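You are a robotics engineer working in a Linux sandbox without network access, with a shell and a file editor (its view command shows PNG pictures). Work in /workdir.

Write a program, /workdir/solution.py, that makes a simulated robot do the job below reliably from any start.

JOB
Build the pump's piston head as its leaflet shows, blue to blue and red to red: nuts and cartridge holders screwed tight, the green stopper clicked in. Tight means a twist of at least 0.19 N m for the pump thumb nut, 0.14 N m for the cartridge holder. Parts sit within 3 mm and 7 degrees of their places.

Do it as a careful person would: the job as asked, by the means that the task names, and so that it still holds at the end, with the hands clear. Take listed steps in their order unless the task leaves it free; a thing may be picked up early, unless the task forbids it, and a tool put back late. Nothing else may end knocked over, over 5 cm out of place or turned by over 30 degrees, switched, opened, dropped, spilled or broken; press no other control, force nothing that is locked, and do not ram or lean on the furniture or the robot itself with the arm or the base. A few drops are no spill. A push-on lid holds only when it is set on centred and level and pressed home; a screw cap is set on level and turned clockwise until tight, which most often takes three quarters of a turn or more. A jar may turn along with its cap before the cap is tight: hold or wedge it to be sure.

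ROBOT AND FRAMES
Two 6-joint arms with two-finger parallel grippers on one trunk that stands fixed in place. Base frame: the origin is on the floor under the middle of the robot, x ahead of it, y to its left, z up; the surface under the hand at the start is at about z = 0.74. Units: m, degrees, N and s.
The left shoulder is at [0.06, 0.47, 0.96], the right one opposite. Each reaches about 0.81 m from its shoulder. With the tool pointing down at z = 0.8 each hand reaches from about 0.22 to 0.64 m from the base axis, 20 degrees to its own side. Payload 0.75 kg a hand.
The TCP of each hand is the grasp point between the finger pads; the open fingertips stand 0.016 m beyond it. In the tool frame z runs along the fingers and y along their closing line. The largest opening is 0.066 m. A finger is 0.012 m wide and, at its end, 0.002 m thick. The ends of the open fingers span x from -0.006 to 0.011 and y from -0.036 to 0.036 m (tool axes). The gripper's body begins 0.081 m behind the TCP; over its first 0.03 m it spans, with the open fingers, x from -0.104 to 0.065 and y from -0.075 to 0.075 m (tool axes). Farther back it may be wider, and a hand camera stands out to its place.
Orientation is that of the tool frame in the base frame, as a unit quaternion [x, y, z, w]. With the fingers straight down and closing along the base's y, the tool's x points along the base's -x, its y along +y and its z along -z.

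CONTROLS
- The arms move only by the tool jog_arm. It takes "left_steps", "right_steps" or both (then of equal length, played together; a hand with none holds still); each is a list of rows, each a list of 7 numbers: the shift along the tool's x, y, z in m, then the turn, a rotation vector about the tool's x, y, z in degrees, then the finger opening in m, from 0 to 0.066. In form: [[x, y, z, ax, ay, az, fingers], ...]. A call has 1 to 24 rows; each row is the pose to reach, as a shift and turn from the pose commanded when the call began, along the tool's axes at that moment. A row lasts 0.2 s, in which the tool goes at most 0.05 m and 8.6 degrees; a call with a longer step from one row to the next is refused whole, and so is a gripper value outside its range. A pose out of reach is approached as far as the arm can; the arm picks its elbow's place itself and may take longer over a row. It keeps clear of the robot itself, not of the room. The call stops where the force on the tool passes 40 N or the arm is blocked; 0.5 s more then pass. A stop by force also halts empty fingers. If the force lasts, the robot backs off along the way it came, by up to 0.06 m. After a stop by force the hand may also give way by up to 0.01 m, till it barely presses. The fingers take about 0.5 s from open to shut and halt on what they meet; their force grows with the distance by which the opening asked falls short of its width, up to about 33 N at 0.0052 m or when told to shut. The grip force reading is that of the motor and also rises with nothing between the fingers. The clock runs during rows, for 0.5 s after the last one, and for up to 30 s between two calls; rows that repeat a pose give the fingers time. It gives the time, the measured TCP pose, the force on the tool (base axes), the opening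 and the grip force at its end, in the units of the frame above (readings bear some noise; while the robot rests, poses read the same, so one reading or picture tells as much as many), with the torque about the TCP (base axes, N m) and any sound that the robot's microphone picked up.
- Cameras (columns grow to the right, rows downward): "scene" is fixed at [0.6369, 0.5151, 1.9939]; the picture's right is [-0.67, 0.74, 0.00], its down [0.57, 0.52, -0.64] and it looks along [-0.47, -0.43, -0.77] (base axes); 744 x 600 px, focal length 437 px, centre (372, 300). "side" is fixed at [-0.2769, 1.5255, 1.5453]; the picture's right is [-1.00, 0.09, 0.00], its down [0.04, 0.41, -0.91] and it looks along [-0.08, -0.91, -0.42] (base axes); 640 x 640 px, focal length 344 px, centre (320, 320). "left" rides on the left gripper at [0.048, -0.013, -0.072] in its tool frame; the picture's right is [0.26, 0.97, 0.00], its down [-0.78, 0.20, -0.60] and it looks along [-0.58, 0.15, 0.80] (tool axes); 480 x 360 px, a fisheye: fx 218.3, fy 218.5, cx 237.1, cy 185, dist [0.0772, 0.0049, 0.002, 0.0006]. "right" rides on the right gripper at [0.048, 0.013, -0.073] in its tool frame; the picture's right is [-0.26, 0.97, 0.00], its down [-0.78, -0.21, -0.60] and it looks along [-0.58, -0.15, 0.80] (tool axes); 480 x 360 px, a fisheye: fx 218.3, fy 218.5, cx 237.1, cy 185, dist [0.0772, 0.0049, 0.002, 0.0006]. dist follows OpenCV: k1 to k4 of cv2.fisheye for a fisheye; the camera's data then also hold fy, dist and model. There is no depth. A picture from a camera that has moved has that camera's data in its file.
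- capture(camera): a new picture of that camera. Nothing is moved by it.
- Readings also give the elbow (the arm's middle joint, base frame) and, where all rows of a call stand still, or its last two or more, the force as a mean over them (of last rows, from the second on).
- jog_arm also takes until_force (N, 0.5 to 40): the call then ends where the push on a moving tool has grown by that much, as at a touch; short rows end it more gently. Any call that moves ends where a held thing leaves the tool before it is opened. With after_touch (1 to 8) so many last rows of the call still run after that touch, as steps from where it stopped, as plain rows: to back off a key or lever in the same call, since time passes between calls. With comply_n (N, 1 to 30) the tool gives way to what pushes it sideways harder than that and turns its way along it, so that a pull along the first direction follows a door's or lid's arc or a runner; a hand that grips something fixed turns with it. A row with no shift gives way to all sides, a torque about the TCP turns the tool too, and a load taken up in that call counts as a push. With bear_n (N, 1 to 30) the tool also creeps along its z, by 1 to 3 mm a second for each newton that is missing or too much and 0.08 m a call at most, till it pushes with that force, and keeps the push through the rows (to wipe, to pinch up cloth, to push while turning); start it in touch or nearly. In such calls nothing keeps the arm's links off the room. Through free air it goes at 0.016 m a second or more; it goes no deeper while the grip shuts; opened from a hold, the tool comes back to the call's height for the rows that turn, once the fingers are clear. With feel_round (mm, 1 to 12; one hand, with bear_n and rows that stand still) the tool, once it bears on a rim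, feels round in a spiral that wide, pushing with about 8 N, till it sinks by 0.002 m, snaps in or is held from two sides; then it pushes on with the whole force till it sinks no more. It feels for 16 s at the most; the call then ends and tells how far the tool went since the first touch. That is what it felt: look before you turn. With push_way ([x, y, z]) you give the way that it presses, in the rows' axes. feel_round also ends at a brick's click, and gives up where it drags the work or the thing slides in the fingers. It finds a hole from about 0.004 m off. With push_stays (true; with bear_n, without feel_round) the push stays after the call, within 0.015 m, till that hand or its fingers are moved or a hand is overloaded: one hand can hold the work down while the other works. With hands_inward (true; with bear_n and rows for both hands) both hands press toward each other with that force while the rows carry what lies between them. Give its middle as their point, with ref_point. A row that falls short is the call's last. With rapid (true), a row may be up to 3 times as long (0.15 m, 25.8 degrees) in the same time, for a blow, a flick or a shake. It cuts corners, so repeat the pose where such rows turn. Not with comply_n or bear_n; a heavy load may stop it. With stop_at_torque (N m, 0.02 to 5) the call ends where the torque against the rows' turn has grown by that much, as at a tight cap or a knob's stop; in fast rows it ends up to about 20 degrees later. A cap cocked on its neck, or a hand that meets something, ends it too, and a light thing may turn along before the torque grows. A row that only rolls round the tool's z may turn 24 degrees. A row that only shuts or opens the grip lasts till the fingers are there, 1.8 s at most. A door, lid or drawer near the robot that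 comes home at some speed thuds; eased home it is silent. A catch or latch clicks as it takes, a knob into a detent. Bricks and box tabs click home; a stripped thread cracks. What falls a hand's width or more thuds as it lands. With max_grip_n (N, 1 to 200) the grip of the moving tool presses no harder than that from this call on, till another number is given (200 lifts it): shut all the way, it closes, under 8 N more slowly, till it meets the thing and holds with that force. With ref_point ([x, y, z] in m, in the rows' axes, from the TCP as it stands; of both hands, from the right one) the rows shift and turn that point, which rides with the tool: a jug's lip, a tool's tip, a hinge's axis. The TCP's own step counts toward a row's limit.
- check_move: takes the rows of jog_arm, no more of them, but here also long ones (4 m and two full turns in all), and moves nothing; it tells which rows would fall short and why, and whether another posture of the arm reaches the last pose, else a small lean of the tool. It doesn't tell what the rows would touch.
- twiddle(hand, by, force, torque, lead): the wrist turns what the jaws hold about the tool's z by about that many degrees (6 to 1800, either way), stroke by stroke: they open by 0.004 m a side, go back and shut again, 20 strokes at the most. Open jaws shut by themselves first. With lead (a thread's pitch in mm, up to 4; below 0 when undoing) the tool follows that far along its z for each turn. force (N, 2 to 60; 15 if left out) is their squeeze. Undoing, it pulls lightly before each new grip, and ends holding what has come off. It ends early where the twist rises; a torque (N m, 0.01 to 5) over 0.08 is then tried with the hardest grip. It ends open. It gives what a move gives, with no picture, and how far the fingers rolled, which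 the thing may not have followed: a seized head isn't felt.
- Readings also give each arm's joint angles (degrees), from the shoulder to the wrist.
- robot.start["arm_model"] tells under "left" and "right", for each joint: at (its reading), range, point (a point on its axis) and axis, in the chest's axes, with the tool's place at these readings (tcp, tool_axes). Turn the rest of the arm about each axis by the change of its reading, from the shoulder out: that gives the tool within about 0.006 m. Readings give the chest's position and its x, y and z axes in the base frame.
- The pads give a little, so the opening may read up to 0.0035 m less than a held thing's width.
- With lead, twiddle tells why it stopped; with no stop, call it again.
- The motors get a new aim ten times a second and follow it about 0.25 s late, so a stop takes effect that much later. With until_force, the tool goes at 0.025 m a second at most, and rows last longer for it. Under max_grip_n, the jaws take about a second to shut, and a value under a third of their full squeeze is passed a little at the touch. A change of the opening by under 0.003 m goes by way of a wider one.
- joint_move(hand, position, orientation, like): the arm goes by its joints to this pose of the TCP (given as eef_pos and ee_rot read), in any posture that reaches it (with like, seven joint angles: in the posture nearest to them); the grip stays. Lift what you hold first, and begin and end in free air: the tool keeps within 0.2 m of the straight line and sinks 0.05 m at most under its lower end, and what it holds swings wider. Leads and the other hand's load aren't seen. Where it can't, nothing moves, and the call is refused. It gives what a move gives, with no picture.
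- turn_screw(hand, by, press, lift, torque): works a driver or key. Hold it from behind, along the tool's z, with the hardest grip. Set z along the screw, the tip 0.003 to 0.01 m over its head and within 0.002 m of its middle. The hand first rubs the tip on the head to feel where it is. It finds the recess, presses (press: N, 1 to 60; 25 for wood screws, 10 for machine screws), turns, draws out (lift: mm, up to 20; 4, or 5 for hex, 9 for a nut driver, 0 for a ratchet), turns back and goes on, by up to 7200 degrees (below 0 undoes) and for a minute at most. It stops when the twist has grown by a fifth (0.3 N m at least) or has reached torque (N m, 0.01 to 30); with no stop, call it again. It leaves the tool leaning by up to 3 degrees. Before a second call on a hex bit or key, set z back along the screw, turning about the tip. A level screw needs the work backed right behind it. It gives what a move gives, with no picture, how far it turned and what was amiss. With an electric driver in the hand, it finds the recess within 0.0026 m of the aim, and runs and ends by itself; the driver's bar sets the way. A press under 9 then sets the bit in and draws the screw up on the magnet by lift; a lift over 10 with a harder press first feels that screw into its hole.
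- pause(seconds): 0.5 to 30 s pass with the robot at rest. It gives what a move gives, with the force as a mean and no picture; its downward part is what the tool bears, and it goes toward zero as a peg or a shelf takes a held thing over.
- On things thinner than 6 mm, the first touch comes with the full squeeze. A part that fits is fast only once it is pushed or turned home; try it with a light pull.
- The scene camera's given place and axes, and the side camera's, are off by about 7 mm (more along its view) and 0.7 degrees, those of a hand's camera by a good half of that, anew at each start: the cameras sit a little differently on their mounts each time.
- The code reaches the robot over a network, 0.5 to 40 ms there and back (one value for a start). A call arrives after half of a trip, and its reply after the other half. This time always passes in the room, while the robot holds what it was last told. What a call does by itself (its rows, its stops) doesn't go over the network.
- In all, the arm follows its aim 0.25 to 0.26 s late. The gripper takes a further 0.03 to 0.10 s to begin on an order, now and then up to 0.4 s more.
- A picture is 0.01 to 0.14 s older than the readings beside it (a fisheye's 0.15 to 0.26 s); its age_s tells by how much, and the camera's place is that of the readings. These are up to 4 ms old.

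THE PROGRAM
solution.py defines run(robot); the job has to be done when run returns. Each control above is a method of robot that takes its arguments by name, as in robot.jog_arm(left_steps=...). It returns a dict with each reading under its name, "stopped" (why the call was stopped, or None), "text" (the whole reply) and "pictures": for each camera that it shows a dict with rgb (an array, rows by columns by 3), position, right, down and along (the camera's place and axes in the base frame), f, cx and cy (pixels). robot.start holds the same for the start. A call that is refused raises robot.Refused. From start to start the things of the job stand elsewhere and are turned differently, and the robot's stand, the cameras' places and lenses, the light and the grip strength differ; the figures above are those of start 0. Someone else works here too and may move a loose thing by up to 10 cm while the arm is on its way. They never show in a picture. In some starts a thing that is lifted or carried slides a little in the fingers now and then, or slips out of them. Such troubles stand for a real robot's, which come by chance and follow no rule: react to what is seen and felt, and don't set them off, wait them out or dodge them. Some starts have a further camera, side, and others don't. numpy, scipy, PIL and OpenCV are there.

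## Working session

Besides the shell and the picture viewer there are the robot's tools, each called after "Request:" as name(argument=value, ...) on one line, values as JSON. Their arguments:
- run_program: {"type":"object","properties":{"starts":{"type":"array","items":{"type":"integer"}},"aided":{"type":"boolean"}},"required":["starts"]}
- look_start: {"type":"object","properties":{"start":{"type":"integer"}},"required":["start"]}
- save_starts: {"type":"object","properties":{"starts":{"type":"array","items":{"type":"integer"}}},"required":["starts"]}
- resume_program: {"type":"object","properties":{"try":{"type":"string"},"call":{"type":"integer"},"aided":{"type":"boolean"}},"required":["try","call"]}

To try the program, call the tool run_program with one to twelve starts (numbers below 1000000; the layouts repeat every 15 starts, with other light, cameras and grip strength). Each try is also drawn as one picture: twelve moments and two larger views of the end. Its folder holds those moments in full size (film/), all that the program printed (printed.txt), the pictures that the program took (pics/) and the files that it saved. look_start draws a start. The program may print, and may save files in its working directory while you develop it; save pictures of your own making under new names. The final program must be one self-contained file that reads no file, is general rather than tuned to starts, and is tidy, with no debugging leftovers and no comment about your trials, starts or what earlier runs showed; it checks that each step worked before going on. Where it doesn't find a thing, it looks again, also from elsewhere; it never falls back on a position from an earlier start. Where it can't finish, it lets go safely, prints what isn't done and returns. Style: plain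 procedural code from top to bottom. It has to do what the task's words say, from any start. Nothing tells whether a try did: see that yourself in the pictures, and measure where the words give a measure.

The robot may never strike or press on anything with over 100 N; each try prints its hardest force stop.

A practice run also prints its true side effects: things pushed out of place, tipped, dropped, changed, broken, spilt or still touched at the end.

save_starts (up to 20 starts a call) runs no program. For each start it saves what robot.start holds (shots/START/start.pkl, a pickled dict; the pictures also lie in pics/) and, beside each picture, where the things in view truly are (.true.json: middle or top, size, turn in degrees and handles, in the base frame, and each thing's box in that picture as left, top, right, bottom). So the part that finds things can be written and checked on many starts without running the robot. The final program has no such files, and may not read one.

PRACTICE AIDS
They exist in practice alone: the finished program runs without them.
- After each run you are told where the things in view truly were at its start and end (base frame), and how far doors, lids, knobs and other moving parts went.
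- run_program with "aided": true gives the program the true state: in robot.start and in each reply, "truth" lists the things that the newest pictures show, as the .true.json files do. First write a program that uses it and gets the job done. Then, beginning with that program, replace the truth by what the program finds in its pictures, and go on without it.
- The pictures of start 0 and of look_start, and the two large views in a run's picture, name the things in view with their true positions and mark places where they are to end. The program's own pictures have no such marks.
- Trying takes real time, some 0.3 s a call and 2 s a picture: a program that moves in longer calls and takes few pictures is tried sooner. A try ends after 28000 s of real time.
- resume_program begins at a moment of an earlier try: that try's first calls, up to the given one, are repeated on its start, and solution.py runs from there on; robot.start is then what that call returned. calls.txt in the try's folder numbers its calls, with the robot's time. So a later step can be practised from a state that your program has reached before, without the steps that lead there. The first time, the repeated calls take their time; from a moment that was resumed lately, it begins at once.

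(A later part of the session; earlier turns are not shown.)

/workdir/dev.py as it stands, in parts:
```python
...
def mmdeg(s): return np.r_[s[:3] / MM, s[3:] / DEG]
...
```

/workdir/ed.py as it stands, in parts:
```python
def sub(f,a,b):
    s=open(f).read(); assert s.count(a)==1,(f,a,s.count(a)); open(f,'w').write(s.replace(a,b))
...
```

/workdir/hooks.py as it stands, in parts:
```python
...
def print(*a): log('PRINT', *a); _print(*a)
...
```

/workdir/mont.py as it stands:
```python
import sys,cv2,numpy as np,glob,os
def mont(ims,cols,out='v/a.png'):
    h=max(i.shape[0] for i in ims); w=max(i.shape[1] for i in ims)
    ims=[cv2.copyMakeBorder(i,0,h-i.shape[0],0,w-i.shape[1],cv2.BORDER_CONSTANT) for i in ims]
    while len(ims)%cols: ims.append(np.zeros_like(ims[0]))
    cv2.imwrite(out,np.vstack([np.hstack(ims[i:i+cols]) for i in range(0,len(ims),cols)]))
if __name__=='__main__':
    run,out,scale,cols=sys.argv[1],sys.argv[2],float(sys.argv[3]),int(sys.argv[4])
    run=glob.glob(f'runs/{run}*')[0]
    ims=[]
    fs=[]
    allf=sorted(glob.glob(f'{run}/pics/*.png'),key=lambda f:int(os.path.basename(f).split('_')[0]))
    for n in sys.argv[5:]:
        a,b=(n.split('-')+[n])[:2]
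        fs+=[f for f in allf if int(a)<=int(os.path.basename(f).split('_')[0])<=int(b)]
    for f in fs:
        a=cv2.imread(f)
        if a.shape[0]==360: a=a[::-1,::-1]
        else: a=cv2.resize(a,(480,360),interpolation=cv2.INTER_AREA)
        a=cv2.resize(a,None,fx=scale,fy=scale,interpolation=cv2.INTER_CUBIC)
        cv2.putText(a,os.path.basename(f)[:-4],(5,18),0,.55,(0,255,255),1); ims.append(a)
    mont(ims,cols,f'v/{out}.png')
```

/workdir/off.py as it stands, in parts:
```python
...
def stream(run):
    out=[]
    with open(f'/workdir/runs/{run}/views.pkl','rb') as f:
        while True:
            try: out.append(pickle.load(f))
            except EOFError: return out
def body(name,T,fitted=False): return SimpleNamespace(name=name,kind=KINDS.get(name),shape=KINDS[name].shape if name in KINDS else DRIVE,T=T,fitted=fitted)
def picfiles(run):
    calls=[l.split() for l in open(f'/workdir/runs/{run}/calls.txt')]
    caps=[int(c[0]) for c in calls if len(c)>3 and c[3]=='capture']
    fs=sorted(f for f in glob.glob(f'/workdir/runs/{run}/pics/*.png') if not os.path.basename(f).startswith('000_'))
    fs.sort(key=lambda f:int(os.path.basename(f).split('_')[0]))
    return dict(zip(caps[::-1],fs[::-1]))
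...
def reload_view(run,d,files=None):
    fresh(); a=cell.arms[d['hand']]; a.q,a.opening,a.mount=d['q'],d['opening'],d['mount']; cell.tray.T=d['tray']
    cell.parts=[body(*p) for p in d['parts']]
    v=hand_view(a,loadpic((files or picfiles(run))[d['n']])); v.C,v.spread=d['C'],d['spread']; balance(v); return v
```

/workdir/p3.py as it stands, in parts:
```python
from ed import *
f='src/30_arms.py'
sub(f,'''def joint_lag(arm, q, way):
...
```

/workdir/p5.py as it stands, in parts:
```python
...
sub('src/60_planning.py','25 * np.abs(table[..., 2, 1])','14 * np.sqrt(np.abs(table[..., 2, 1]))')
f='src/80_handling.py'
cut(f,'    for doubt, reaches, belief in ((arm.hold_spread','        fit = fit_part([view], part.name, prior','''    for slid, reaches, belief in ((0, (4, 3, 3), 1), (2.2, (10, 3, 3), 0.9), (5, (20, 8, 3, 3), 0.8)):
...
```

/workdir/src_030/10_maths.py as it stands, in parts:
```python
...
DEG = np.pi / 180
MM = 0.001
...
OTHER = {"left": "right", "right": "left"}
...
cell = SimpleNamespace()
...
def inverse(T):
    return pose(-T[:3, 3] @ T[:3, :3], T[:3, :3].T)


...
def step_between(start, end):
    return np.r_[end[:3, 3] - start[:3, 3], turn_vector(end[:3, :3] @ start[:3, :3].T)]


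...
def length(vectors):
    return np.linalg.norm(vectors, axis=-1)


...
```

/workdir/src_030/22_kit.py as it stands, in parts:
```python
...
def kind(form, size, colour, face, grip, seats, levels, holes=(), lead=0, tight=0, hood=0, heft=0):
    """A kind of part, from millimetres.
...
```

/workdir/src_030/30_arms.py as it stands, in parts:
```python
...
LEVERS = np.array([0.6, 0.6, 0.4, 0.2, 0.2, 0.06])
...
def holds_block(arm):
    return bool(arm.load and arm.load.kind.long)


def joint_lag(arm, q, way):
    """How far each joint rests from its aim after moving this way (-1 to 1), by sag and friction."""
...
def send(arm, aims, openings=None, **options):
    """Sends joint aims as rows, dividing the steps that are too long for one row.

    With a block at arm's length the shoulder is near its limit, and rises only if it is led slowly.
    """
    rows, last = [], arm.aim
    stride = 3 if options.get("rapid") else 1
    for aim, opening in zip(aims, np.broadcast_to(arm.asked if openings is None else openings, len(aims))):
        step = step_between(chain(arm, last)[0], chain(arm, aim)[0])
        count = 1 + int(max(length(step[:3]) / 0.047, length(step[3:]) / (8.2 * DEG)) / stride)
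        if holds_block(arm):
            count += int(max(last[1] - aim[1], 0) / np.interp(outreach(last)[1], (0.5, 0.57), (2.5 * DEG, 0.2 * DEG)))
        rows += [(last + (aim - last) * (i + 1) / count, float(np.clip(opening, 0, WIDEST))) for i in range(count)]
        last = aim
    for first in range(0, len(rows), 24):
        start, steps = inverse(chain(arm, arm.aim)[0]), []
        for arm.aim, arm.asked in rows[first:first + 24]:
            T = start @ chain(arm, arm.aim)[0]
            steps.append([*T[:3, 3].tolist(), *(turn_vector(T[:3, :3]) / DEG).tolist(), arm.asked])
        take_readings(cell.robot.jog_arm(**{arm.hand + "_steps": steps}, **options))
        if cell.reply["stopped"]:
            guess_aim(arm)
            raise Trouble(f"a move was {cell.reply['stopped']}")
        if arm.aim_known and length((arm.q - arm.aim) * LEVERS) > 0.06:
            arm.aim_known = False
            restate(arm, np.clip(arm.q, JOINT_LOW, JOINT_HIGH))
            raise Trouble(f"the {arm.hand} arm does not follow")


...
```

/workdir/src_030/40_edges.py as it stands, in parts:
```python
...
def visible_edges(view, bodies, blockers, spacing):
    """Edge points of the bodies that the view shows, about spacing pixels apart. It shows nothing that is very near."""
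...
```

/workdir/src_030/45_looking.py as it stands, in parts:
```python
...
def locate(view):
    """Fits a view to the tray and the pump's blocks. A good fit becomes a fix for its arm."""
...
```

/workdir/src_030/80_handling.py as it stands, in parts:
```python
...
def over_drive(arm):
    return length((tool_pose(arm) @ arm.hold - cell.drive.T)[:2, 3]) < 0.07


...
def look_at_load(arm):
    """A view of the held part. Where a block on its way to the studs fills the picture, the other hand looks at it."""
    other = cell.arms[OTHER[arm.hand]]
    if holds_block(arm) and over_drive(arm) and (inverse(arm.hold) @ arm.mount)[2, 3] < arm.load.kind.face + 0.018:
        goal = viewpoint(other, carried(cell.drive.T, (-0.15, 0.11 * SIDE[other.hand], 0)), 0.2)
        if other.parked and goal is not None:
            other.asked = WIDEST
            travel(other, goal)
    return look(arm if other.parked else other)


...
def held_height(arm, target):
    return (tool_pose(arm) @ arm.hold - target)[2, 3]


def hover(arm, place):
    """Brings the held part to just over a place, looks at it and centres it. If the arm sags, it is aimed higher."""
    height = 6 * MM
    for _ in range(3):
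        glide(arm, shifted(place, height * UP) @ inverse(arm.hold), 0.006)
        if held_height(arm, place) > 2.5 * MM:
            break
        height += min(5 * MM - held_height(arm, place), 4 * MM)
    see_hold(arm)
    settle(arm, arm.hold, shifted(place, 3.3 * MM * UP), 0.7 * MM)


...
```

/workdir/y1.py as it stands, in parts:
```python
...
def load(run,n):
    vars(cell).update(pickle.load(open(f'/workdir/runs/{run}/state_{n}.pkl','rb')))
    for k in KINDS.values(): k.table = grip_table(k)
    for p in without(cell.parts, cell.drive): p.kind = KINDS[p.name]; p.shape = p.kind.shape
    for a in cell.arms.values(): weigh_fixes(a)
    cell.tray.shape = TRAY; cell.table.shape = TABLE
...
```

```bash
cd /workdir; grep -A400 "FIT wash housing" runs/030_start176/log.txt | grep -v " glide \| steer \| press \|STOCK\|DRIVE\|GUIDE\| sink" | cut -c1-215 | head -70
```

```text
 192.3 FIT wash housing 0.00
 192.3 TAKE wash housing left cost 1.44 direct True from [ 34.59 224.73   0.55  -0.22  -0.09] lean 10 cant 0 q [-13.  42.  82. -12.  54.  84.] to [0. 0.]
 196.0   see v25 cam 0.74/355 fits 0.88/0.88 0.88/0.88 moved [ 0.11  0.62 -1.15 -0.1   0.18 -0.  ]
 199.0    gripped 22 N [ 0.37 -0.55  1.18 -0.15 -0.1  -0.03] F [-0.7  1.1  6.6] w 49.6
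 204.5   hold v26 cam 0.75/138 fits 0.83/0.52 0.83/0.52 0.83/0.52 moved [ 0.05 -0.12  0.2  -0.06 -0.02 -0.08] camjump [-4.34 -0.59 -2.42] at [ -4.02  -0.53 151.3   -0.93   0.49]
 206.3   hold v27 cam 0.65/130 fits 0.84/0.57 0.84/0.57 0.84/0.57 moved [-0.02  0.    0.01  0.01  0.01 -0.02] camjump [-4.94 -1.06 -2.38] at [ -5.75   0.35 127.83  -0.41   0.41]
 211.5   hold v28 cam 0.61/97 fits 0.82/0.65 0.82/0.65 0.82/0.65 moved [-0.   -0.08  0.03 -0.31  0.   -0.02] camjump [ 0.68  0.81 -0.08] at [ -0.02   0.38 129.28   0.21   0.38]
 220.0   hold v29 cam 0.63/118 fits 0.81/0.65 0.81/0.65 0.82/0.65 moved [ 0.01 -0.2   0.04 -0.53 -0.02 -0.01] camjump [-1.04 -0.54 -0.59] at [ -2.17   1.84 125.59   0.06   0.08]
 226.3   hold v30 cam 0.62/103 fits 0.82/0.66 0.82/0.66 0.82/0.66 moved [-0.01  0.02  0.01  0.   -0.01 -0.01] camjump [0.88 0.59 0.34] at [  0.94   1.12 128.53   0.14  -0.16]
 233.5   hold v31 cam 0.63/101 fits 0.82/0.66 0.82/0.66 0.82/0.66 moved [ 0.03 -0.24  0.02 -0.6  -0.03 -0.  ] camjump [0.51 0.37 0.09] at [  0.31   3.48 128.04   0.45   0.1 ]
 242.4   hold v32 cam 0.70/137 fits 0.79/0.47 0.78/0.47 0.80/0.48 moved [ 0.01 -0.13  0.01 -0.51 -0.01  0.01] camjump [-2.95 -0.2  -1.41] at [ -5.73   2.62 126.51  -0.08   0.24]
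 252.1   hold v33 cam 0.63/105 fits 0.81/0.65 0.82/0.66 0.82/0.66 moved [-0.01  0.03  0.01  0.13 -0.03  0.01] camjump [0.66 0.47 0.32] at [  1.21   3.11 134.65  -0.36  -0.34]
 258.6   hold v34 cam 0.63/109 fits 0.81/0.65 0.81/0.65 0.81/0.65 moved [ 0.03 -0.31  0.03 -0.89 -0.04  0.03] camjump [0.58 0.77 0.44] at [  1.15  -0.7  129.81   0.18   0.45]
 263.4   WORKED wash housing calls 57 reached 3.47 of 77.60 q [-39.  49.  42.  -3.  82.  49.]
 266.0   hold v35 cam 0.74/141 fits 0.82/0.55 0.82/0.55 0.82/0.55 moved [ 0.01 -0.02  0.   -0.01 -0.02  0.02] camjump [-2.51  0.67 -1.82] at [ -1.98  -0.51 146.18   0.33   0.46]
 268.7   hold v36 cam 0.65/106 fits 0.83/0.61 0.83/0.61 0.83/0.61 moved [-0.01  0.   -0.    0.02 -0.02 -0.01] camjump [-0.62  0.26 -0.67] at [ -0.3    1.24 145.14  -0.3    0.09]
 271.6   hold v37 cam 0.65/125 fits 0.82/0.49 0.82/0.49 0.82/0.49 moved [ 0.01  0.01  0.   -0.02 -0.02  0.  ] camjump [-1.08 -0.46 -0.51] at [ -1.73   1.36 133.08   0.04  -0.28]
 282.9   hold v38 cam 0.63/106 fits 0.81/0.65 0.81/0.65 0.81/0.65 moved [ 0.   -0.21  0.02 -0.59 -0.01 -0.  ] camjump [0.74 0.56 0.13] at [  0.6    0.87 129.95   0.07   0.3 ]
 291.6   hold v39 cam 0.64/115 fits 0.79/0.63 0.79/0.63 0.79/0.63 moved [ 0.01  0.02  0.    0.05 -0.02  0.02] camjump [0.6  0.37 0.12] at [ -0.06   2.59 128.31   0.11  -0.3 ]
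 300.7   hold v40 cam 0.67/132 fits 0.78/0.47 0.78/0.47 0.78/0.47 moved [-0.02 -0.34  0.03 -0.88  0.01 -0.01] camjump [-1.   -0.31 -0.48] at [ -2.66  -1.89 127.27   0.1    0.55]
 307.4   hold v41 cam 0.60/117 fits 0.79/0.63 0.79/0.63 0.79/0.63 moved [ 0.   -0.04  0.05 -0.12 -0.01 -0.01] camjump [-0.4  -0.85 -0.07] at [  0.28   0.33 128.38   0.05  -0.01]
 317.3   hold v42 cam 0.56/111 fits 0.80/0.64 0.80/0.64 0.80/0.64 moved [ 0.   -0.16  0.04 -0.52 -0.    0.  ] camjump [-0.71 -0.47 -0.26] at [ -1.36  -0.35 125.86  -0.3    0.26]
 326.3   hold v43 cam 0.62/109 fits 0.82/0.64 0.83/0.64 0.82/0.64 moved [ 0.01 -0.24  0.05 -0.69 -0.04 -0.  ] camjump [0.71 0.43 0.47] at [  1.22   3.46 128.77  -0.05   0.54]
 332.7   hold v44 cam 0.54/107 fits 0.78/0.61 0.80/0.62 0.80/0.62 moved [-0.   -0.13 -0.03 -0.24  0.   -0.  ] camjump [-1.06 -0.84 -0.51] at [ -1.19  -2.45 127.99  -0.11   0.36]
 336.6   WORKED wash housing calls 53 reached 4.39 of 77.60 q [-40.  53.  34.  -0.  88.  47.]
 344.5   hold v45 cam 0.92/162 fits 0.79/0.48 0.80/0.48 0.80/0.48 moved [-0.03 -0.15 -0.03 -0.38  0.01 -0.01] camjump [1.91 0.34 4.17] at [ -7.23   4.48 147.71   0.6   -0.03]
 344.5 PRINT Looking again, as the wash housing sits awkwardly in the fingers.
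 350.9   hold v46 cam 0.86/286 fits 0.84/0.80 0.84/0.80 0.84/0.80 moved [ 0.07  0.01  0.09  0.02 -0.01  0.01] camjump [ 0.81 -0.37 -0.21] at [-118.14   -0.35   19.43   -0.3    -0.29]
 352.6   hold v47 cam 0.88/314 fits 0.85/0.81 0.85/0.81 0.85/0.81 moved [-0.01  0.01  0.01 -0.02 -0.02  0.  ] camjump [ 0.34 -0.17  0.69] at [-119.99   -0.64    5.75    0.23    0.11]
 356.9   see v48 cam 0.84/349 fits 0.89/0.89 0.89/0.89 moved [-0.32  0.17 -0.25 -0.15 -0.03 -0.14]
 401.1 TAKE wash housing left cost 1.24 direct True from [-120.27    0.17   -0.08   -0.4    -0.03] lean 10 cant 0 q [-46.  38.  90.  -9.  45.  50.] to [0. 0.]
 418.8   see v49 cam 0.87/296 fits 0.89/0.89 0.89/0.89 moved [ 0.15 -0.15 -0.17 -0.16  0.07  0.02]
 422.4    gripped 22 N [-0.53 -0.32  0.66 -0.12  0.03 -0.19] F [ 2.7 -2.   9.4] w 49.6
 426.9   hold v50 cam 0.94/89 fits 0.82/0.57 0.82/0.57 0.82/0.57 moved [ 0.01  0.04 -0.04 -0.01  0.01  0.01] camjump [0.16 0.32 0.13] at [ -0.87  -0.81 148.23  -0.16  -0.06]
 428.6   hold v51 cam 0.78/149 fits 0.83/0.59 0.82/0.59 0.82/0.59 moved [ 0.03  0.   -0.   -0.    0.01  0.  ] camjump [-1.71  0.07 -0.82] at [ -3.82  -0.19 129.18   0.08  -0.19]
 437.1   hold v52 cam 0.69/110 fits 0.81/0.65 0.82/0.65 0.82/0.66 moved [-0.04 -0.4   0.08 -1.11  0.09 -0.08] camjump [-0.34 -0.38 -0.24] at [ -0.51  -3.01 131.59  -0.26   1.55]
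 446.5   hold v53 cam 0.66/124 fits 0.83/0.56 0.83/0.56 0.83/0.56 moved [-0.   -0.09  0.02 -0.18  0.01 -0.02] camjump [-0.58 -0.11 -0.33] at [ -1.75   0.3  132.2    0.08   0.32]
 455.1   hold v54 cam 0.61/103 fits 0.83/0.66 0.82/0.66 0.82/0.66 moved [-0.02 -0.2   0.05 -0.67  0.01 -0.05] camjump [0.59 0.23 0.31] at [  1.75  -0.28 127.19   0.16   0.39]
 462.1   hold v55 cam 0.61/108 fits 0.81/0.65 0.82/0.65 0.81/0.65 moved [ 0.    0.04  0.02  0.09 -0.01 -0.01] camjump [0.59 0.25 0.28] at [  1.78   1.42 129.04  -0.07  -0.39]
 471.3   hold v56 cam 0.75/166 fits 0.79/0.47 0.79/0.48 0.79/0.48 moved [-0.   -0.33  0.02 -0.96  0.05 -0.04] camjump [ 0.66 -0.16  1.52] at [ -2.64   0.04 128.07   0.36   0.63]
 480.3   hold v57 cam 0.62/111 fits 0.80/0.64 0.81/0.64 0.80/0.64 moved [-0.02 -0.04  0.04 -0.13 -0.01 -0.01] camjump [-0.27  0.54 -0.42] at [ -1.53   3.75 129.7    0.08  -0.27]
 487.4   hold v58 cam 0.58/108 fits 0.82/0.66 0.82/0.65 0.82/0.66 moved [-0.   -0.3   0.07 -0.8  -0.01 -0.03] camjump [-0.46 -0.53 -0.29] at [ -0.18  -3.15 129.8   -0.07   0.84]
 493.2   WORKED wash housing calls 62 reached 4.11 of 77.60 q [-39.  51.  40.  -2.  84.  48.]
 497.8   hold v59 cam 0.61/116 fits 0.82/0.53 0.82/0.53 0.82/0.53 moved [ 0.01 -0.1   0.01 -0.21 -0.01 -0.02] camjump [-0.92 -0.3  -0.57] at [ -1.61  -1.64 149.43  -0.24   0.81]
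 499.1   hold v60 cam 0.66/117 fits 0.82/0.53 0.81/0.53 0.82/0.54 moved [-0.01 -0.    0.   -0.01 -0.   -0.02] camjump [-1.06 -0.47 -0.63] at [ -0.69  -0.62 147.27  -0.16   0.24]
 502.0   hold v61 cam 0.60/105 fits 0.83/0.67 0.83/0.67 0.83/0.67 moved [ 0.01  0.03 -0.02 -0.01 -0.01  0.  ] camjump [0.78 0.04 0.44] at [  0.99   1.12 132.39   0.07  -0.05]
 512.4   hold v62 cam 0.65/123 fits 0.80/0.62 0.80/0.62 0.80/0.62 moved [ 0.   -0.37  0.08 -0.95 -0.02  0.01] camjump [-0.44 -0.47 -0.23] at [ -1.82  -1.78 128.58   0.13   1.23]
 519.1   hold v63 cam 0.60/108 fits 0.81/0.66 0.81/0.66 0.80/0.66 moved [-0.01  0.34 -0.02  0.84  0.01 -0.  ] camjump [0.86 0.37 0.16] at [  0.67   2.93 127.22   0.09  -1.21]
 531.0   hold v64 cam 0.57/108 fits 0.82/0.64 0.82/0.64 0.82/0.64 moved [ 0.01 -0.47  0.13 -1.34 -0.03 -0.03] camjump [-0.89 -0.4  -0.48] at [ -1.83  -2.43 129.06   0.18   1.4 ]
 537.5   hold v65 cam 0.59/104 fits 0.81/0.65 0.81/0.65 0.81/0.65 moved [ 0.02  0.18  0.01  0.6  -0.04  0.01] camjump [0.69 0.37 0.53] at [  2.54   1.97 127.55  -0.15  -0.69]
 551.2   hold v66 cam 0.62/129 fits 0.80/0.48 0.80/0.48 0.80/0.48 moved [ 0.01 -0.39  0.02 -1.08 -0.03  0.01] camjump [-1.62 -0.15 -1.01] at [ -4.59  -2.15 130.97  -0.01   1.3 ]
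 558.1   hold v67 cam 0.56/111 fits 0.79/0.61 0.80/0.62 0.79/0.61 moved [-0.    0.04  0.04  0.11 -0.03 -0.01] camjump [-0.65 -0.5  -0.42] at [ -1.99   1.63 128.39  -0.19   0.02]
 565.6   hold v68 cam 0.60/106 fits 0.80/0.62 0.83/0.62 0.83/0.62 moved [ 0.03 -0.31  0.05 -0.93 -0.05  0.04] camjump [0.92 0.41 0.15] at [  0.73  -3.7  130.88   0.17   1.17]
 569.6   WORKED wash housing calls 59 reached 3.00 of 77.60 q [-40.  54.  34.   0.  89.  47.]
 578.0   hold v69 cam 0.91/165 fits 0.81/0.49 0.82/0.49 0.82/0.49 moved [-0.01 -0.05  0.02 -0.   -0.   -0.01] camjump [0.63 0.47 0.92] at [-10.     5.07 146.84   0.82   0.11]
 578.0 PRINT Looking again, as the wash housing sits awkwardly in the fingers.
 584.1   hold v70 cam 0.86/287 fits 0.83/0.79 0.83/0.79 0.83/0.78 moved [ 0.04  0.02  0.01 -0.02 -0.02  0.01] camjump [-0.19 -0.17  0.4 ] at [-120.92   -1.2    20.69   -0.29    0.04]
 585.8   hold v71 cam 0.87/308 fits 0.83/0.79 0.83/0.79 0.83/0.78 moved [-0.01  0.01 -0.01 -0.01 -0.02  0.01] camjump [ 0.32 -0.21  0.91] at [-122.67    0.43    4.84    0.38    0.15]
 592.0   see v72 cam 0.86/347 fits 0.90/0.90 0.90/0.90 moved [-0.85  0.05 -0.14 -0.17 -0.01  0.1 ]
 635.8 TAKE wash housing left cost 2.26 direct True from [-120.79   -0.12   -0.15   -0.39   -0.  ] lean 10 cant 0 q [ -51.   47.   73.    7.   68. -145.] to [0. 0.]
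 651.5   see v73 cam 0.90/280 fits 0.89/0.64 0.89/0.64 moved [-0.4  -0.13 -0.08  0.12  0.1  -0.09]
 654.5    gripped 22 N [-0.4   1.24  1.54 -0.01  0.02  0.06] F [ 3.8 -3.6  8.4] w 49.6
 663.9   hold v74 cam 0.88/145 fits 0.82/0.61 0.82/0.61 0.82/0.61 moved [ 0.07 -0.42 -0.13  0.21 -0.1   0.02] camjump [-1.2  -0.09 -0.5 ] at [ -2.08   0.02 146.7   -0.01  -0.07]
 665.6   hold v75 cam 0.59/109 fits 0.82/0.61 0.83/0.61 0.83/0.61 moved [ 0.01 -0.04 -0.   -0.03 -0.05 -0.  ] camjump [-1.84 -0.46 -0.87] at [ -2.93   0.09 129.6   -0.07  -0.11]
 673.6   hold v76 cam 0.68/128 fits 0.83/0.62 0.83/0.62 0.83/0.62 moved [ 0.01 -0.37  0.02 -1.06 -0.07  0.04] camjump [-2.58 -0.37 -1.35] at [ -4.45  -1.05 127.52  -0.08   1.23]
 678.6   hold v77 cam 0.66/102 fits 0.42/0.34 0.79/0.63 0.80/0.64 moved [-0.    0.2  -4.08  0.39 -0.1   0.08] camjump [0.49 0.35 0.15] at [ -0.54   2.36 127.36   0.14  -0.51]
 685.4   hold v78 cam 0.66/116 fits 0.82/0.66 0.82/0.66 0.82/0.66 moved [ 0.05 -0.53  0.11 -1.28 -0.06  0.04] camjump [-0.74 -0.28 -0.56] at [ -0.86  -2.9  131.61  -0.1    1.34]
 694.7   hold v79 cam 0.60/145 fits 0.80/0.64 0.80/0.64 0.80/0.64 moved [ 0.01 -0.05  0.01 -0.11 -0.04  0.03] camjump [ 0.51 -0.09  1.78] at [  0.77  -0.45 130.91  -0.14   0.13]
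 705.0   hold v80 cam 0.63/145 fits 0.80/0.64 0.81/0.65 0.81/0.64 moved [-0.02 -0.43 -0.03 -0.82  0.01 -0.02] camjump [ 0.26 -0.1   1.47] at [ -1.29  -1.97 131.09  -0.27   0.78]
 714.9   hold v81 cam 0.71/158 fits 0.79/0.63 0.79/0.63 0.80/0.64 moved [ 0.01 -0.24  0.04 -0.52 -0.01 -0.02] camjump [1.54 0.41 3.07] at [  0.43   3.12 135.12  -0.13   0.22]
```

```bash
cd /workdir; cat sn.py; python3 sn.py 030_start176 2 1 f 26 27 28 45; cat src/40_edges.py
```

```text
import sys,glob,cv2,os
from mont import mont
run=glob.glob(f'runs/{sys.argv[1]}')[0]; cols=int(sys.argv[2]); sc=float(sys.argv[3]); crop=sys.argv[4]=='c'
fs=sorted(glob.glob(run+'/v*.jpg')); ims=[]
for n in sys.argv[5:]:
    if n[0].isdigit():
        a,b=(n.split('-')+[n])[:2]; sel=[f for f in fs if int(a)<=int(os.path.basename(f)[1:4])<=int(b)]
    else: sel=[f for f in fs if n in os.path.basename(f)]
    for f in sel:
        a=cv2.imread(f)
        if crop: a=a[220:660,240:720]
        a=cv2.resize(a,None,fx=sc,fy=sc,interpolation=cv2.INTER_AREA if sc<1 else cv2.INTER_CUBIC); cv2.putText(a,os.path.basename(f)[1:-4],(4,16),0,.5,(0,255,255),1); ims.append(a)
mont(ims,cols)

# ---------------------------------------------------------------- fitting shapes to pictures

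def project(view, points):
    """Pixels at which a fisheye view shows points."""
    local = within(view.C, points)
    radius = np.hypot(local[..., 0], local[..., 1]) + 1e-12
    angle = np.arctan2(radius, local[..., 2])
    bent = angle * np.polyval([*view.dist[::-1], 1], np.minimum(angle, 1.6) ** 2)
    return view.centre + view.focal * local[..., :2] * (bent / radius)[..., None]


def sight(view, pixels):
    """Directions in which a view looks at pixels."""
    flat = (np.asarray(pixels, float) - view.centre) / view.focal
    angles = np.linspace(0, 1.6, 400)
    angle = np.interp(length(flat), angles * np.polyval([*view.dist[::-1], 1], angles ** 2), angles)[..., None]
    return np.concatenate([unit(flat) * np.sin(angle), np.cos(angle)], -1) @ view.C[:3, :3].T


def sample(image, pixels):
    """Bilinear samples at a table of pixels; zero outside the picture."""
    pixels = np.asarray(pixels, np.float32)
    return cv2.remap(image, pixels[..., 0], pixels[..., 1], cv2.INTER_LINEAR)


def hidden(eye, points, bodies, shrink=0.4 * MM):
    """Tells for each point whether a body stands between it and the eye."""
    covered = np.zeros(len(points), bool)
    for body in bodies:
        start = within(body.T, eye)
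        ray = within(body.T, points) - start + 1e-12
        for box in body.shape.boxes:
            a, b = (box[:3] - box[3:] + shrink - start) / ray, (box[:3] + box[3:] - shrink - start) / ray
            covered |= np.maximum(np.minimum(a, b).max(1), 0) < np.minimum(np.maximum(a, b).min(1), 1)
        flat = ray[:, 0] ** 2 + ray[:, 1] ** 2
        for x, y, z0, z1, r0, r1 in body.shape.cones:
            offset = start[:2] - (x, y)
            middle = -(ray[:, :2] @ offset) / flat
            half = np.sqrt(np.maximum(middle ** 2 - (offset @ offset - (min(r0, r1) - shrink) ** 2) / flat, 0))
            a, b = (z0 + shrink - start[2]) / ray[:, 2], (z1 - shrink - start[2]) / ray[:, 2]
            covered |= (np.maximum(np.maximum(middle - half, np.minimum(a, b)), 0)
                        < np.minimum(np.minimum(middle + half, np.maximum(a, b)), 1))
    return covered


def contours(body, eye):
    """Points, directions and numbers of the edges that a body turns to the eye."""
    local = within(body.T, eye)
    edges = body.shape.edges
    towards = local - edges[:, :3]
    edges = edges[~(((towards * edges[:, 6:9]).sum(1) > 0) & ((towards * edges[:, 9:12]).sum(1) > 0))]
    points, ways, numbers = [edges[:, :3]], [edges[:, 3:6]], [edges[:, 12]]
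    for index, (x, y, z0, z1, r0, r1) in enumerate(body.shape.cones):
        ratio = (r0 + (r1 - r0) * (local[2] - z0) / (z1 - z0)) / length(local[:2] - (x, y))
        for side in (-1, 1) if abs(ratio) < 0.9 else ():
            angle = heading(local[:2] - (x, y)) + side * np.arccos(ratio)
            a, b = (np.array([x + r * np.cos(angle), y + r * np.sin(angle), z]) for r, z in ((r0, z0), (r1, z1)))
            n = max(2, int((z1 - z0) / MM))
            points.append(a + np.outer((np.arange(n) + 0.5) / n, b - a))
            ways.append(np.tile(unit(b - a), (n, 1)))
            numbers.append(np.full(n, 500 + 2 * index + (side > 0)))
    return carried(body.T, np.vstack(points)), np.vstack(ways) @ body.T[:3, :3].T, np.concatenate(numbers)


def visible_edges(view, bodies, blockers, spacing):
    """Edge points of the bodies that the view shows, about spacing pixels apart. It shows nothing that is very near."""
    eye = view.C[:3, 3]
    found = [contours(body, eye) for body in bodies]
    points, ways = np.vstack([f[0] for f in found]), np.vstack([f[1] for f in found])
    numbers = np.concatenate([f[2] + 1000 * i for i, f in enumerate(found)])
    pixels = project(view, points)
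    run = np.cumsum(np.minimum(length(np.diff(pixels, axis=0, prepend=pixels[:1])), spacing)) // spacing
    keep = np.flatnonzero((np.diff(run, prepend=-1) > 0) & (sample(view.clear, pixels[None])[0] > 0.99))
    keep = keep[~hidden(eye, points[keep], bodies) & (within(view.C, points[keep])[:, 2] > 0.034)]
    keep = keep[~hidden(eye, points[keep], blockers, -0.3 * MM)]
    return points[keep], ways[keep], numbers[keep]


def edge_responses(view, points, ways, reach):
    """How sharply the picture changes across each edge point, in half-pixel steps out to reach."""
    pixels = project(view, points)
    along = unit(project(view, points + 1e-4 * ways) - pixels)
    across = along[:, ::-1] * (1, -1)
    line = pixels[:, None] + np.arange(-2 * reach - 1, 2 * reach + 2)[:, None] / 2 * across[:, None]
    profile = sum(sample(view.image, line + shift * along[:, None]) for shift in (-1.2, 0, 1.2)) / 3
    response = length(profile[:, 2:] - profile[:, :-2]) / view.grain
    return pixels, across, response, sample(view.clear, line[:, 1:-1]) > 0.5


def edge_peaks(response, clear, reach):
    """Offsets and merits of the strongest few edges along each line."""
    before, here, after = response[:, :-2], response[:, 1:-1], response[:, 2:]
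    strength = np.where((here > before) & (here >= after) & clear[:, 1:-1], here, 0)
    offset = (np.arange(here.shape[1]) + 1 + 0.5 * (after - before) / np.maximum(2 * here - before - after, 1e-6)) / 2
    best = np.argsort(-strength, axis=1)[:, :2 + reach // 3]
    strength = np.take_along_axis(strength, best, 1)
    merit = strength ** 2 / (strength ** 2 + 4) * (strength > 1) * (strength / (strength[:, :1] + 1e-6)) ** 0.35
    return np.clip(np.take_along_axis(offset, best, 1) - reach, -reach, reach), merit


def register(sets, centre, mean, covariance, reach):
    """The small rigid step about centre that lays edge points onto the edges in their pictures.

    sets holds (view, points, directions). Several guesses drawn from the prior are refined together
    and the best one is kept. Gives the step, its covariance and each point's merit.
    """
    slopes, offsets, merits = [], [], []
    for view, points, ways in sets:
        pixels, across, response, clear = edge_responses(view, points, ways, reach)
        slope = np.stack([((project(view, points + 1e-5 * e) - pixels) * across).sum(1) / 1e-5 for e in np.eye(3)], 1)
        slopes.append(np.c_[slope, np.cross(points - centre, slope)])
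        offset, merit = edge_peaks(response, clear, reach)
        offsets.append(offset)
        merits.append(merit)
    root = np.linalg.cholesky(covariance)
    slope, merit = np.vstack(slopes), np.vstack(merits).astype(np.float32)
    offset = (np.vstack(offsets) - (slope @ mean)[:, None]).astype(np.float32)
    slope = slope @ root
    outer = (slope[:, :, None] * slope[:, None, :]).reshape(-1, 36)
    # Neighbouring points share their errors, so many points count for less than their number.
    trust = 1 / (0.25 + len(slope) / 250)
    guesses = np.linalg.solve(root, -mean)[None]
    widths = [1.5, 1.0, 0.7, 0.7]
    if reach > 4:
        guesses = np.vstack([guesses, np.random.default_rng(0).normal(size=(10 * reach, 6))])
        widths = [reach / 5 + 1, reach / 6 + 1, reach / 10 + 1, 1.5] + widths
    rows = np.arange(len(slope))
    for width in widths:
        miss = offset - (guesses @ slope.T).astype(np.float32)[:, :, None]
        fits = merit * np.exp(np.float32(-0.5 / width ** 2) * miss ** 2)
        weight, aim = fits.max(2), offset[rows, fits.argmax(2)]
        order = np.argsort(0.5 * (guesses ** 2).sum(1) - trust * weight.sum(1))[:max(4, len(guesses) // 2)]
        weight, aim = weight[order], aim[order]
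        normal = trust * (weight @ outer).reshape(-1, 6, 6) + np.eye(6)
        guesses = np.linalg.solve(normal, trust * ((weight * aim) @ slope)[:, :, None])[:, :, 0]
    return mean + root @ guesses[0], root @ np.linalg.inv(normal[0]) @ root.T, weight[0]


def fit_camera(view, landmarks, blockers, covariance, reaches=(8, 3)):
    """Corrects view.C so that the landmarks fit the picture. Sets view.spread and view.match."""
    prior = view.C
    view.spread, view.match, view.support = covariance, 0.0, 0.0
    for reach in reaches:
        points, ways, _ = visible_edges(view, landmarks, blockers, 3 if reach < 5 else 6)
        if len(points) < 15:
            return
        step, view.spread, merit = register([(view, points, ways)], view.C[:3, 3], step_between(prior, view.C),
                                            covariance, reach)
        view.C = moved(view.C, -step)
        view.match, view.support = merit.mean(), merit.sum()


def fit_body(views, form, prior, covariance, blockers, reaches=(8, 3)):
    """Where a shape stands, from views that are located. Gives its pose, spread and match."""
    body = SimpleNamespace(shape=form, T=prior, spread=covariance, match=0.0)
    for reach in reaches:
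        sets = [(view, *visible_edges(view, [body], blockers, 1.5 if reach < 5 else 2.5)[:2]) for view in views]
        sets = [each for each in sets if len(each[1]) > 5]
        if not sets:
            break
        step, body.spread, merit = register(sets, body.T[:3, 3], step_between(body.T, prior), covariance, reach)
        body.T, body.match = moved(body.T, step), merit.sum() / max(len(merit), 40)
    return body


def develop(picture, camera):
    """A view: the smoothed picture with its lens, its grain and the camera's pose."""
    rgb = picture["rgb"].astype(np.float32)
    view = SimpleNamespace(C=camera, focal=np.array([picture["f"], picture["fy"]]), dist=np.array(picture["dist"]),
                           centre=np.array([picture["cx"], picture["cy"]]), image=cv2.GaussianBlur(rgb, (0, 0), 0.6))
    rows, columns = np.indices(rgb.shape[:2])
    inside = length((np.dstack([columns, rows]) - view.centre) / view.focal) < 1.13
    inside[:2], inside[-2:], inside[:, :2], inside[:, -2:] = False, False, False, False
    view.clear = inside.astype(np.float32)
    view.grain = 1.0 + 0.7 * np.median(length(np.diff(view.image[40:-40:3, 60:-60], axis=1)))
    return view
```

View /workdir/v/a.png

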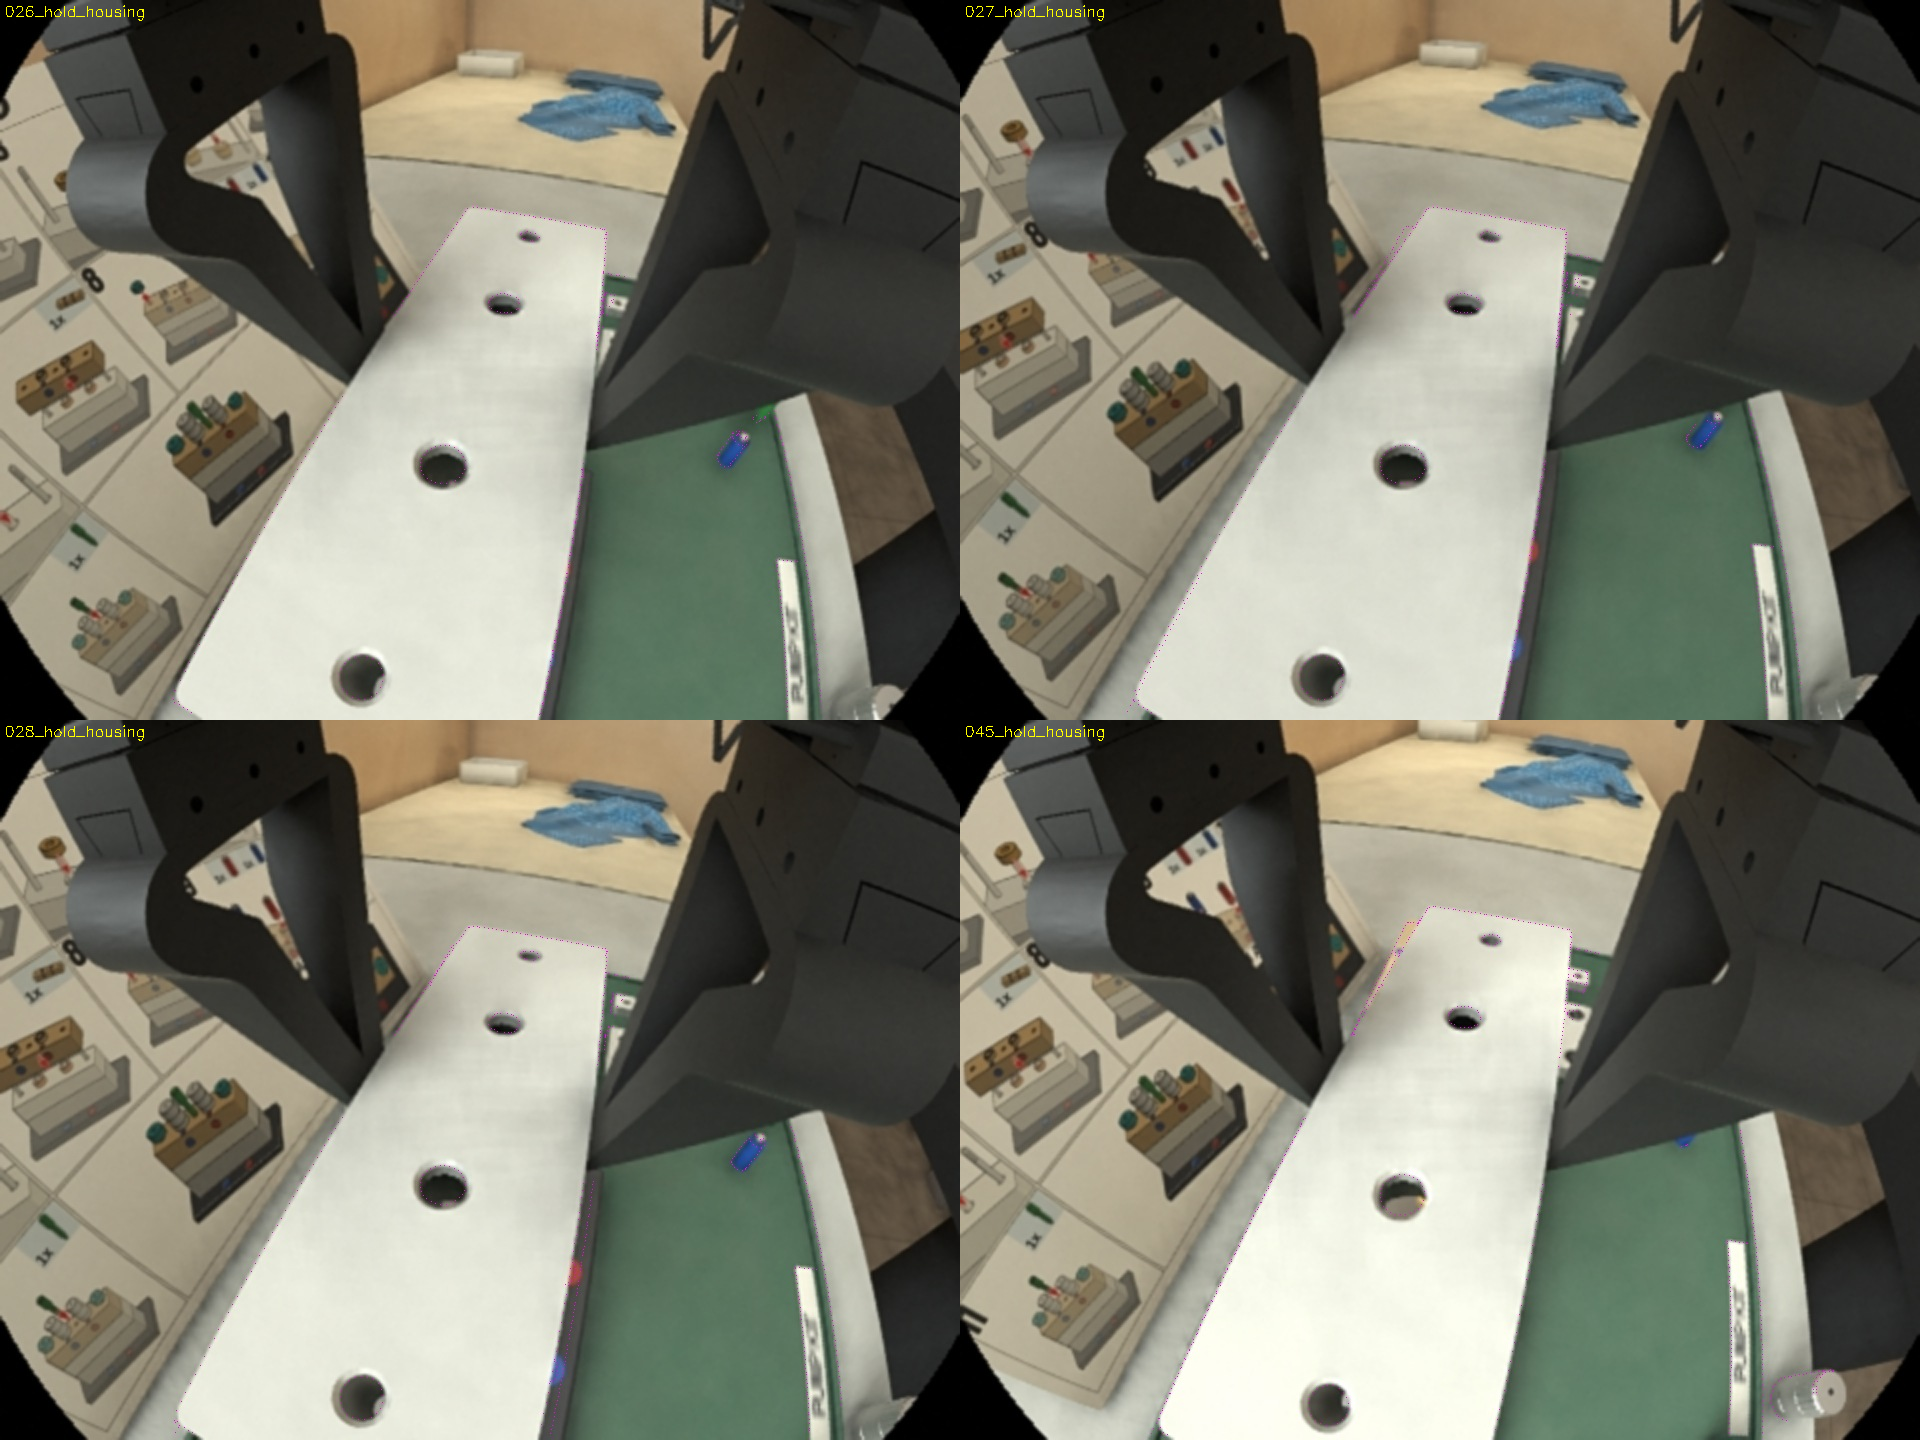

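```bash
cd /workdir; sed -n 305,318p runs/030_start168/calls.txt; python3 - <<'EOF'
from off import *
S=stream('030_start168')
for d in S[-3:]: print(d['nv'],d['n'],d['hand'],(d['q']/DEG).round())
EOF
python3 sn.py 030_start168 2 0.7 f 47 48; ls runs/030_start168/film | tail -4
```

```text
305 422.3 s jog_arm
306 422.3 s capture
307 423.4 s jog_arm
308 424.3 s jog_arm
309 425.2 s jog_arm
310 426.1 s jog_arm
311 427.1 s jog_arm
312 428.1 s jog_arm
313 429.0 s jog_arm
314 434.4 s jog_arm
315 435.1 s joint_move
316 437.7 s jog_arm
317 442.3 s jog_arm
318 446.9 s jog_arm
46 298 left [-45.  40.  88. -54.  34.  85.]
47 304 left [-30.  52.  42. -36.  68.  67.]
48 306 left [-30.  53.  42. -37.  67.  68.]
08_270s.png
09_317s.png
10_402s.png
11_478s.png
```

View /workdir/v/a.png

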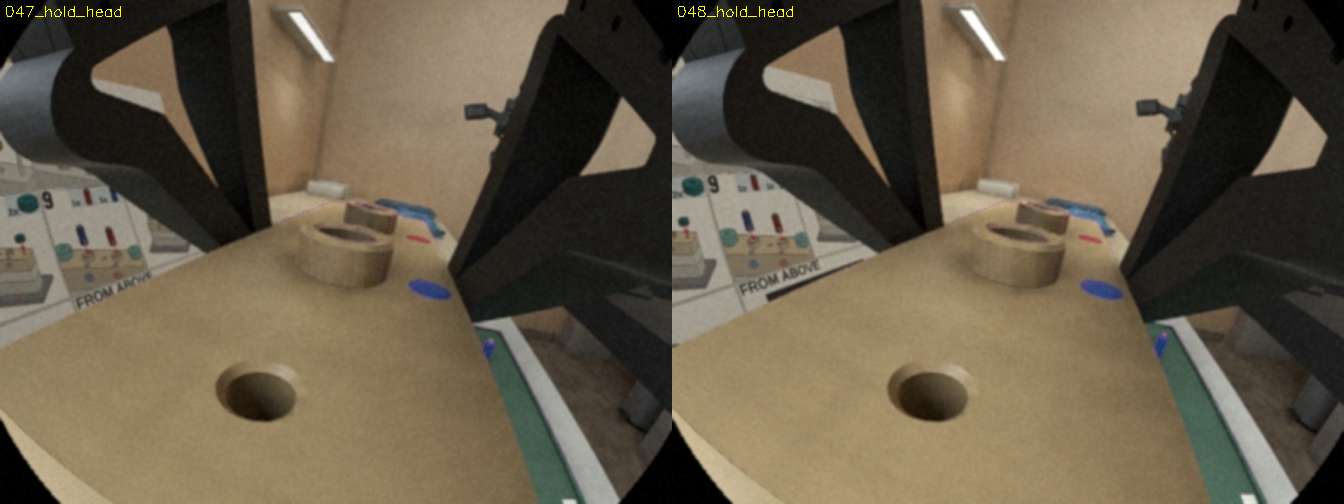

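```bash
cd /workdir; python3 - <<'EOF'
from ed import *
sub('src/40_edges.py','''def visible_edges(view, bodies, blockers, spacing):
    """Edge points of the bodies that the view shows, about spacing pixels apart. It shows nothing that is very near."""
''','''def visible_edges(view, bodies, blockers, spacing, margin=0.3 * MM):
    """Edge points of the bodies that the view shows, about spacing pixels apart and clear of blockers by margin.

    A view shows nothing that is very near.
    """
''')
sub('src/40_edges.py',"blockers, -0.3 * MM)]","blockers, -margin)]")
sub('src/40_edges.py',"visible_edges(view, landmarks, blockers, 3 if reach < 5 else 6)","visible_edges(view, landmarks, blockers, 3 if reach < 5 else 6, MARGIN)")
EOF
cat > y4.py <<'EOF'
from off import *
import off
for run,nvs in (('030_start176',(26,27,45,50,74)),('030_start168',(47,48))):
    S={d['nv']:d for d in stream(run)}; F=picfiles(run)
    for nv in nvs:
        d=S[nv]; out=[]
        for m in (.3,1,2,3):
            off.MARGIN=m*MM
            v=reload_view(run,d,F); v.C,v.spread=d['C0'],d['spread0']; rel=inverse(d['C'])@d['T']; cell.parts.append(body(d['name'],v.C@rel)); T0=v.C@rel
            locate(v); out.append('%s %.2f/%d'%(mmdeg(step_between(T0,v.C@rel))[:3].round(1),v.match,v.support))
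        print(nv,*out,sep=' | ')
EOF
python3 y4.py
```

```text
26 | [-4.3 -0.6 -2.4] 0.74/138 | [0.2 0.4 0.5] 0.97/87 | [0.1 0.3 0.4] 0.98/83 | [0.1 0.2 0.3] 0.98/82
27 | [-4.9 -1.1 -2.4] 0.65/130 | [-4.9 -1.  -2.4] 0.66/132 | [0.2 0.1 0.2] 0.96/87 | [0.2 0.1 0.2] 0.96/87
45 | [1.9 0.3 4.2] 0.92/161 | [1.9 0.3 4.2] 0.92/157 | [0.6 0.3 0.2] 0.91/96 | [0.6 0.3 0.2] 0.92/93
50 | [0.2 0.3 0.1] 0.94/89 | [0.1 0.4 0.1] 0.94/87 | [0.2 0.3 0.1] 0.95/84 | [0.2 0.3 0. ] 0.95/81
74 | [-1.2 -0.1 -0.5] 0.88/145 | [0.  0.1 0.2] 0.93/86 | [0.  0.1 0.2] 0.93/82 | [0.  0.1 0.1] 0.95/79
47 | [-0.1  0.2 -0.1] 0.98/50 | [-0.1  0.2 -0.1] 0.98/49 | [-0.1  0.1 -0. ] 0.98/45 | [0. 0. 0.] 0.00/0
48 | [ 0.   0.3 -0.1] 0.98/48 | [ 0.   0.3 -0.1] 0.98/48 | [ 0.   0.  -0.1] 0.98/44 | [0. 0. 0.] 0.00/0
```

```bash
cd /workdir; python3 - <<'EOF'
from ed import *
sub('src/40_edges.py',"else 6, MARGIN)","else 6, 2 * MM)")
sub('src/80_handling.py','''    """A view of the held part. Where a block on its way to the studs fills the picture, the other hand looks at it."""
    other = cell.arms[OTHER[arm.hand]]
    if holds_block(arm) and over_drive(arm) and (inverse(arm.hold) @ arm.mount)[2, 3] < arm.load.kind.face + 0.018:
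''','''    """A view of the held part. A block hides the studs from its own hand, so over them the other hand looks at it."""
    other = cell.arms[OTHER[arm.hand]]
    if holds_block(arm) and over_drive(arm):
''')
sub('src/80_handling.py','''        if held_height(arm, place) > 2.5 * MM:
            break
        height +=''','''        if not -6 * MM < held_height(arm, place) < 2.5 * MM:
            break
        height +=''')
sub('src/30_arms.py',"length((arm.q - arm.aim) * LEVERS) > 0.06:","length((arm.q - arm.aim - joint_lag(arm, arm.q, arm.way)) * LEVERS) > 0.05:")
EOF
grep -l "does not follow" runs/0[12]*/log.txt
```

```text
runs/022_start63/log.txt
runs/022_start69/log.txt
runs/024_start95/log.txt
```

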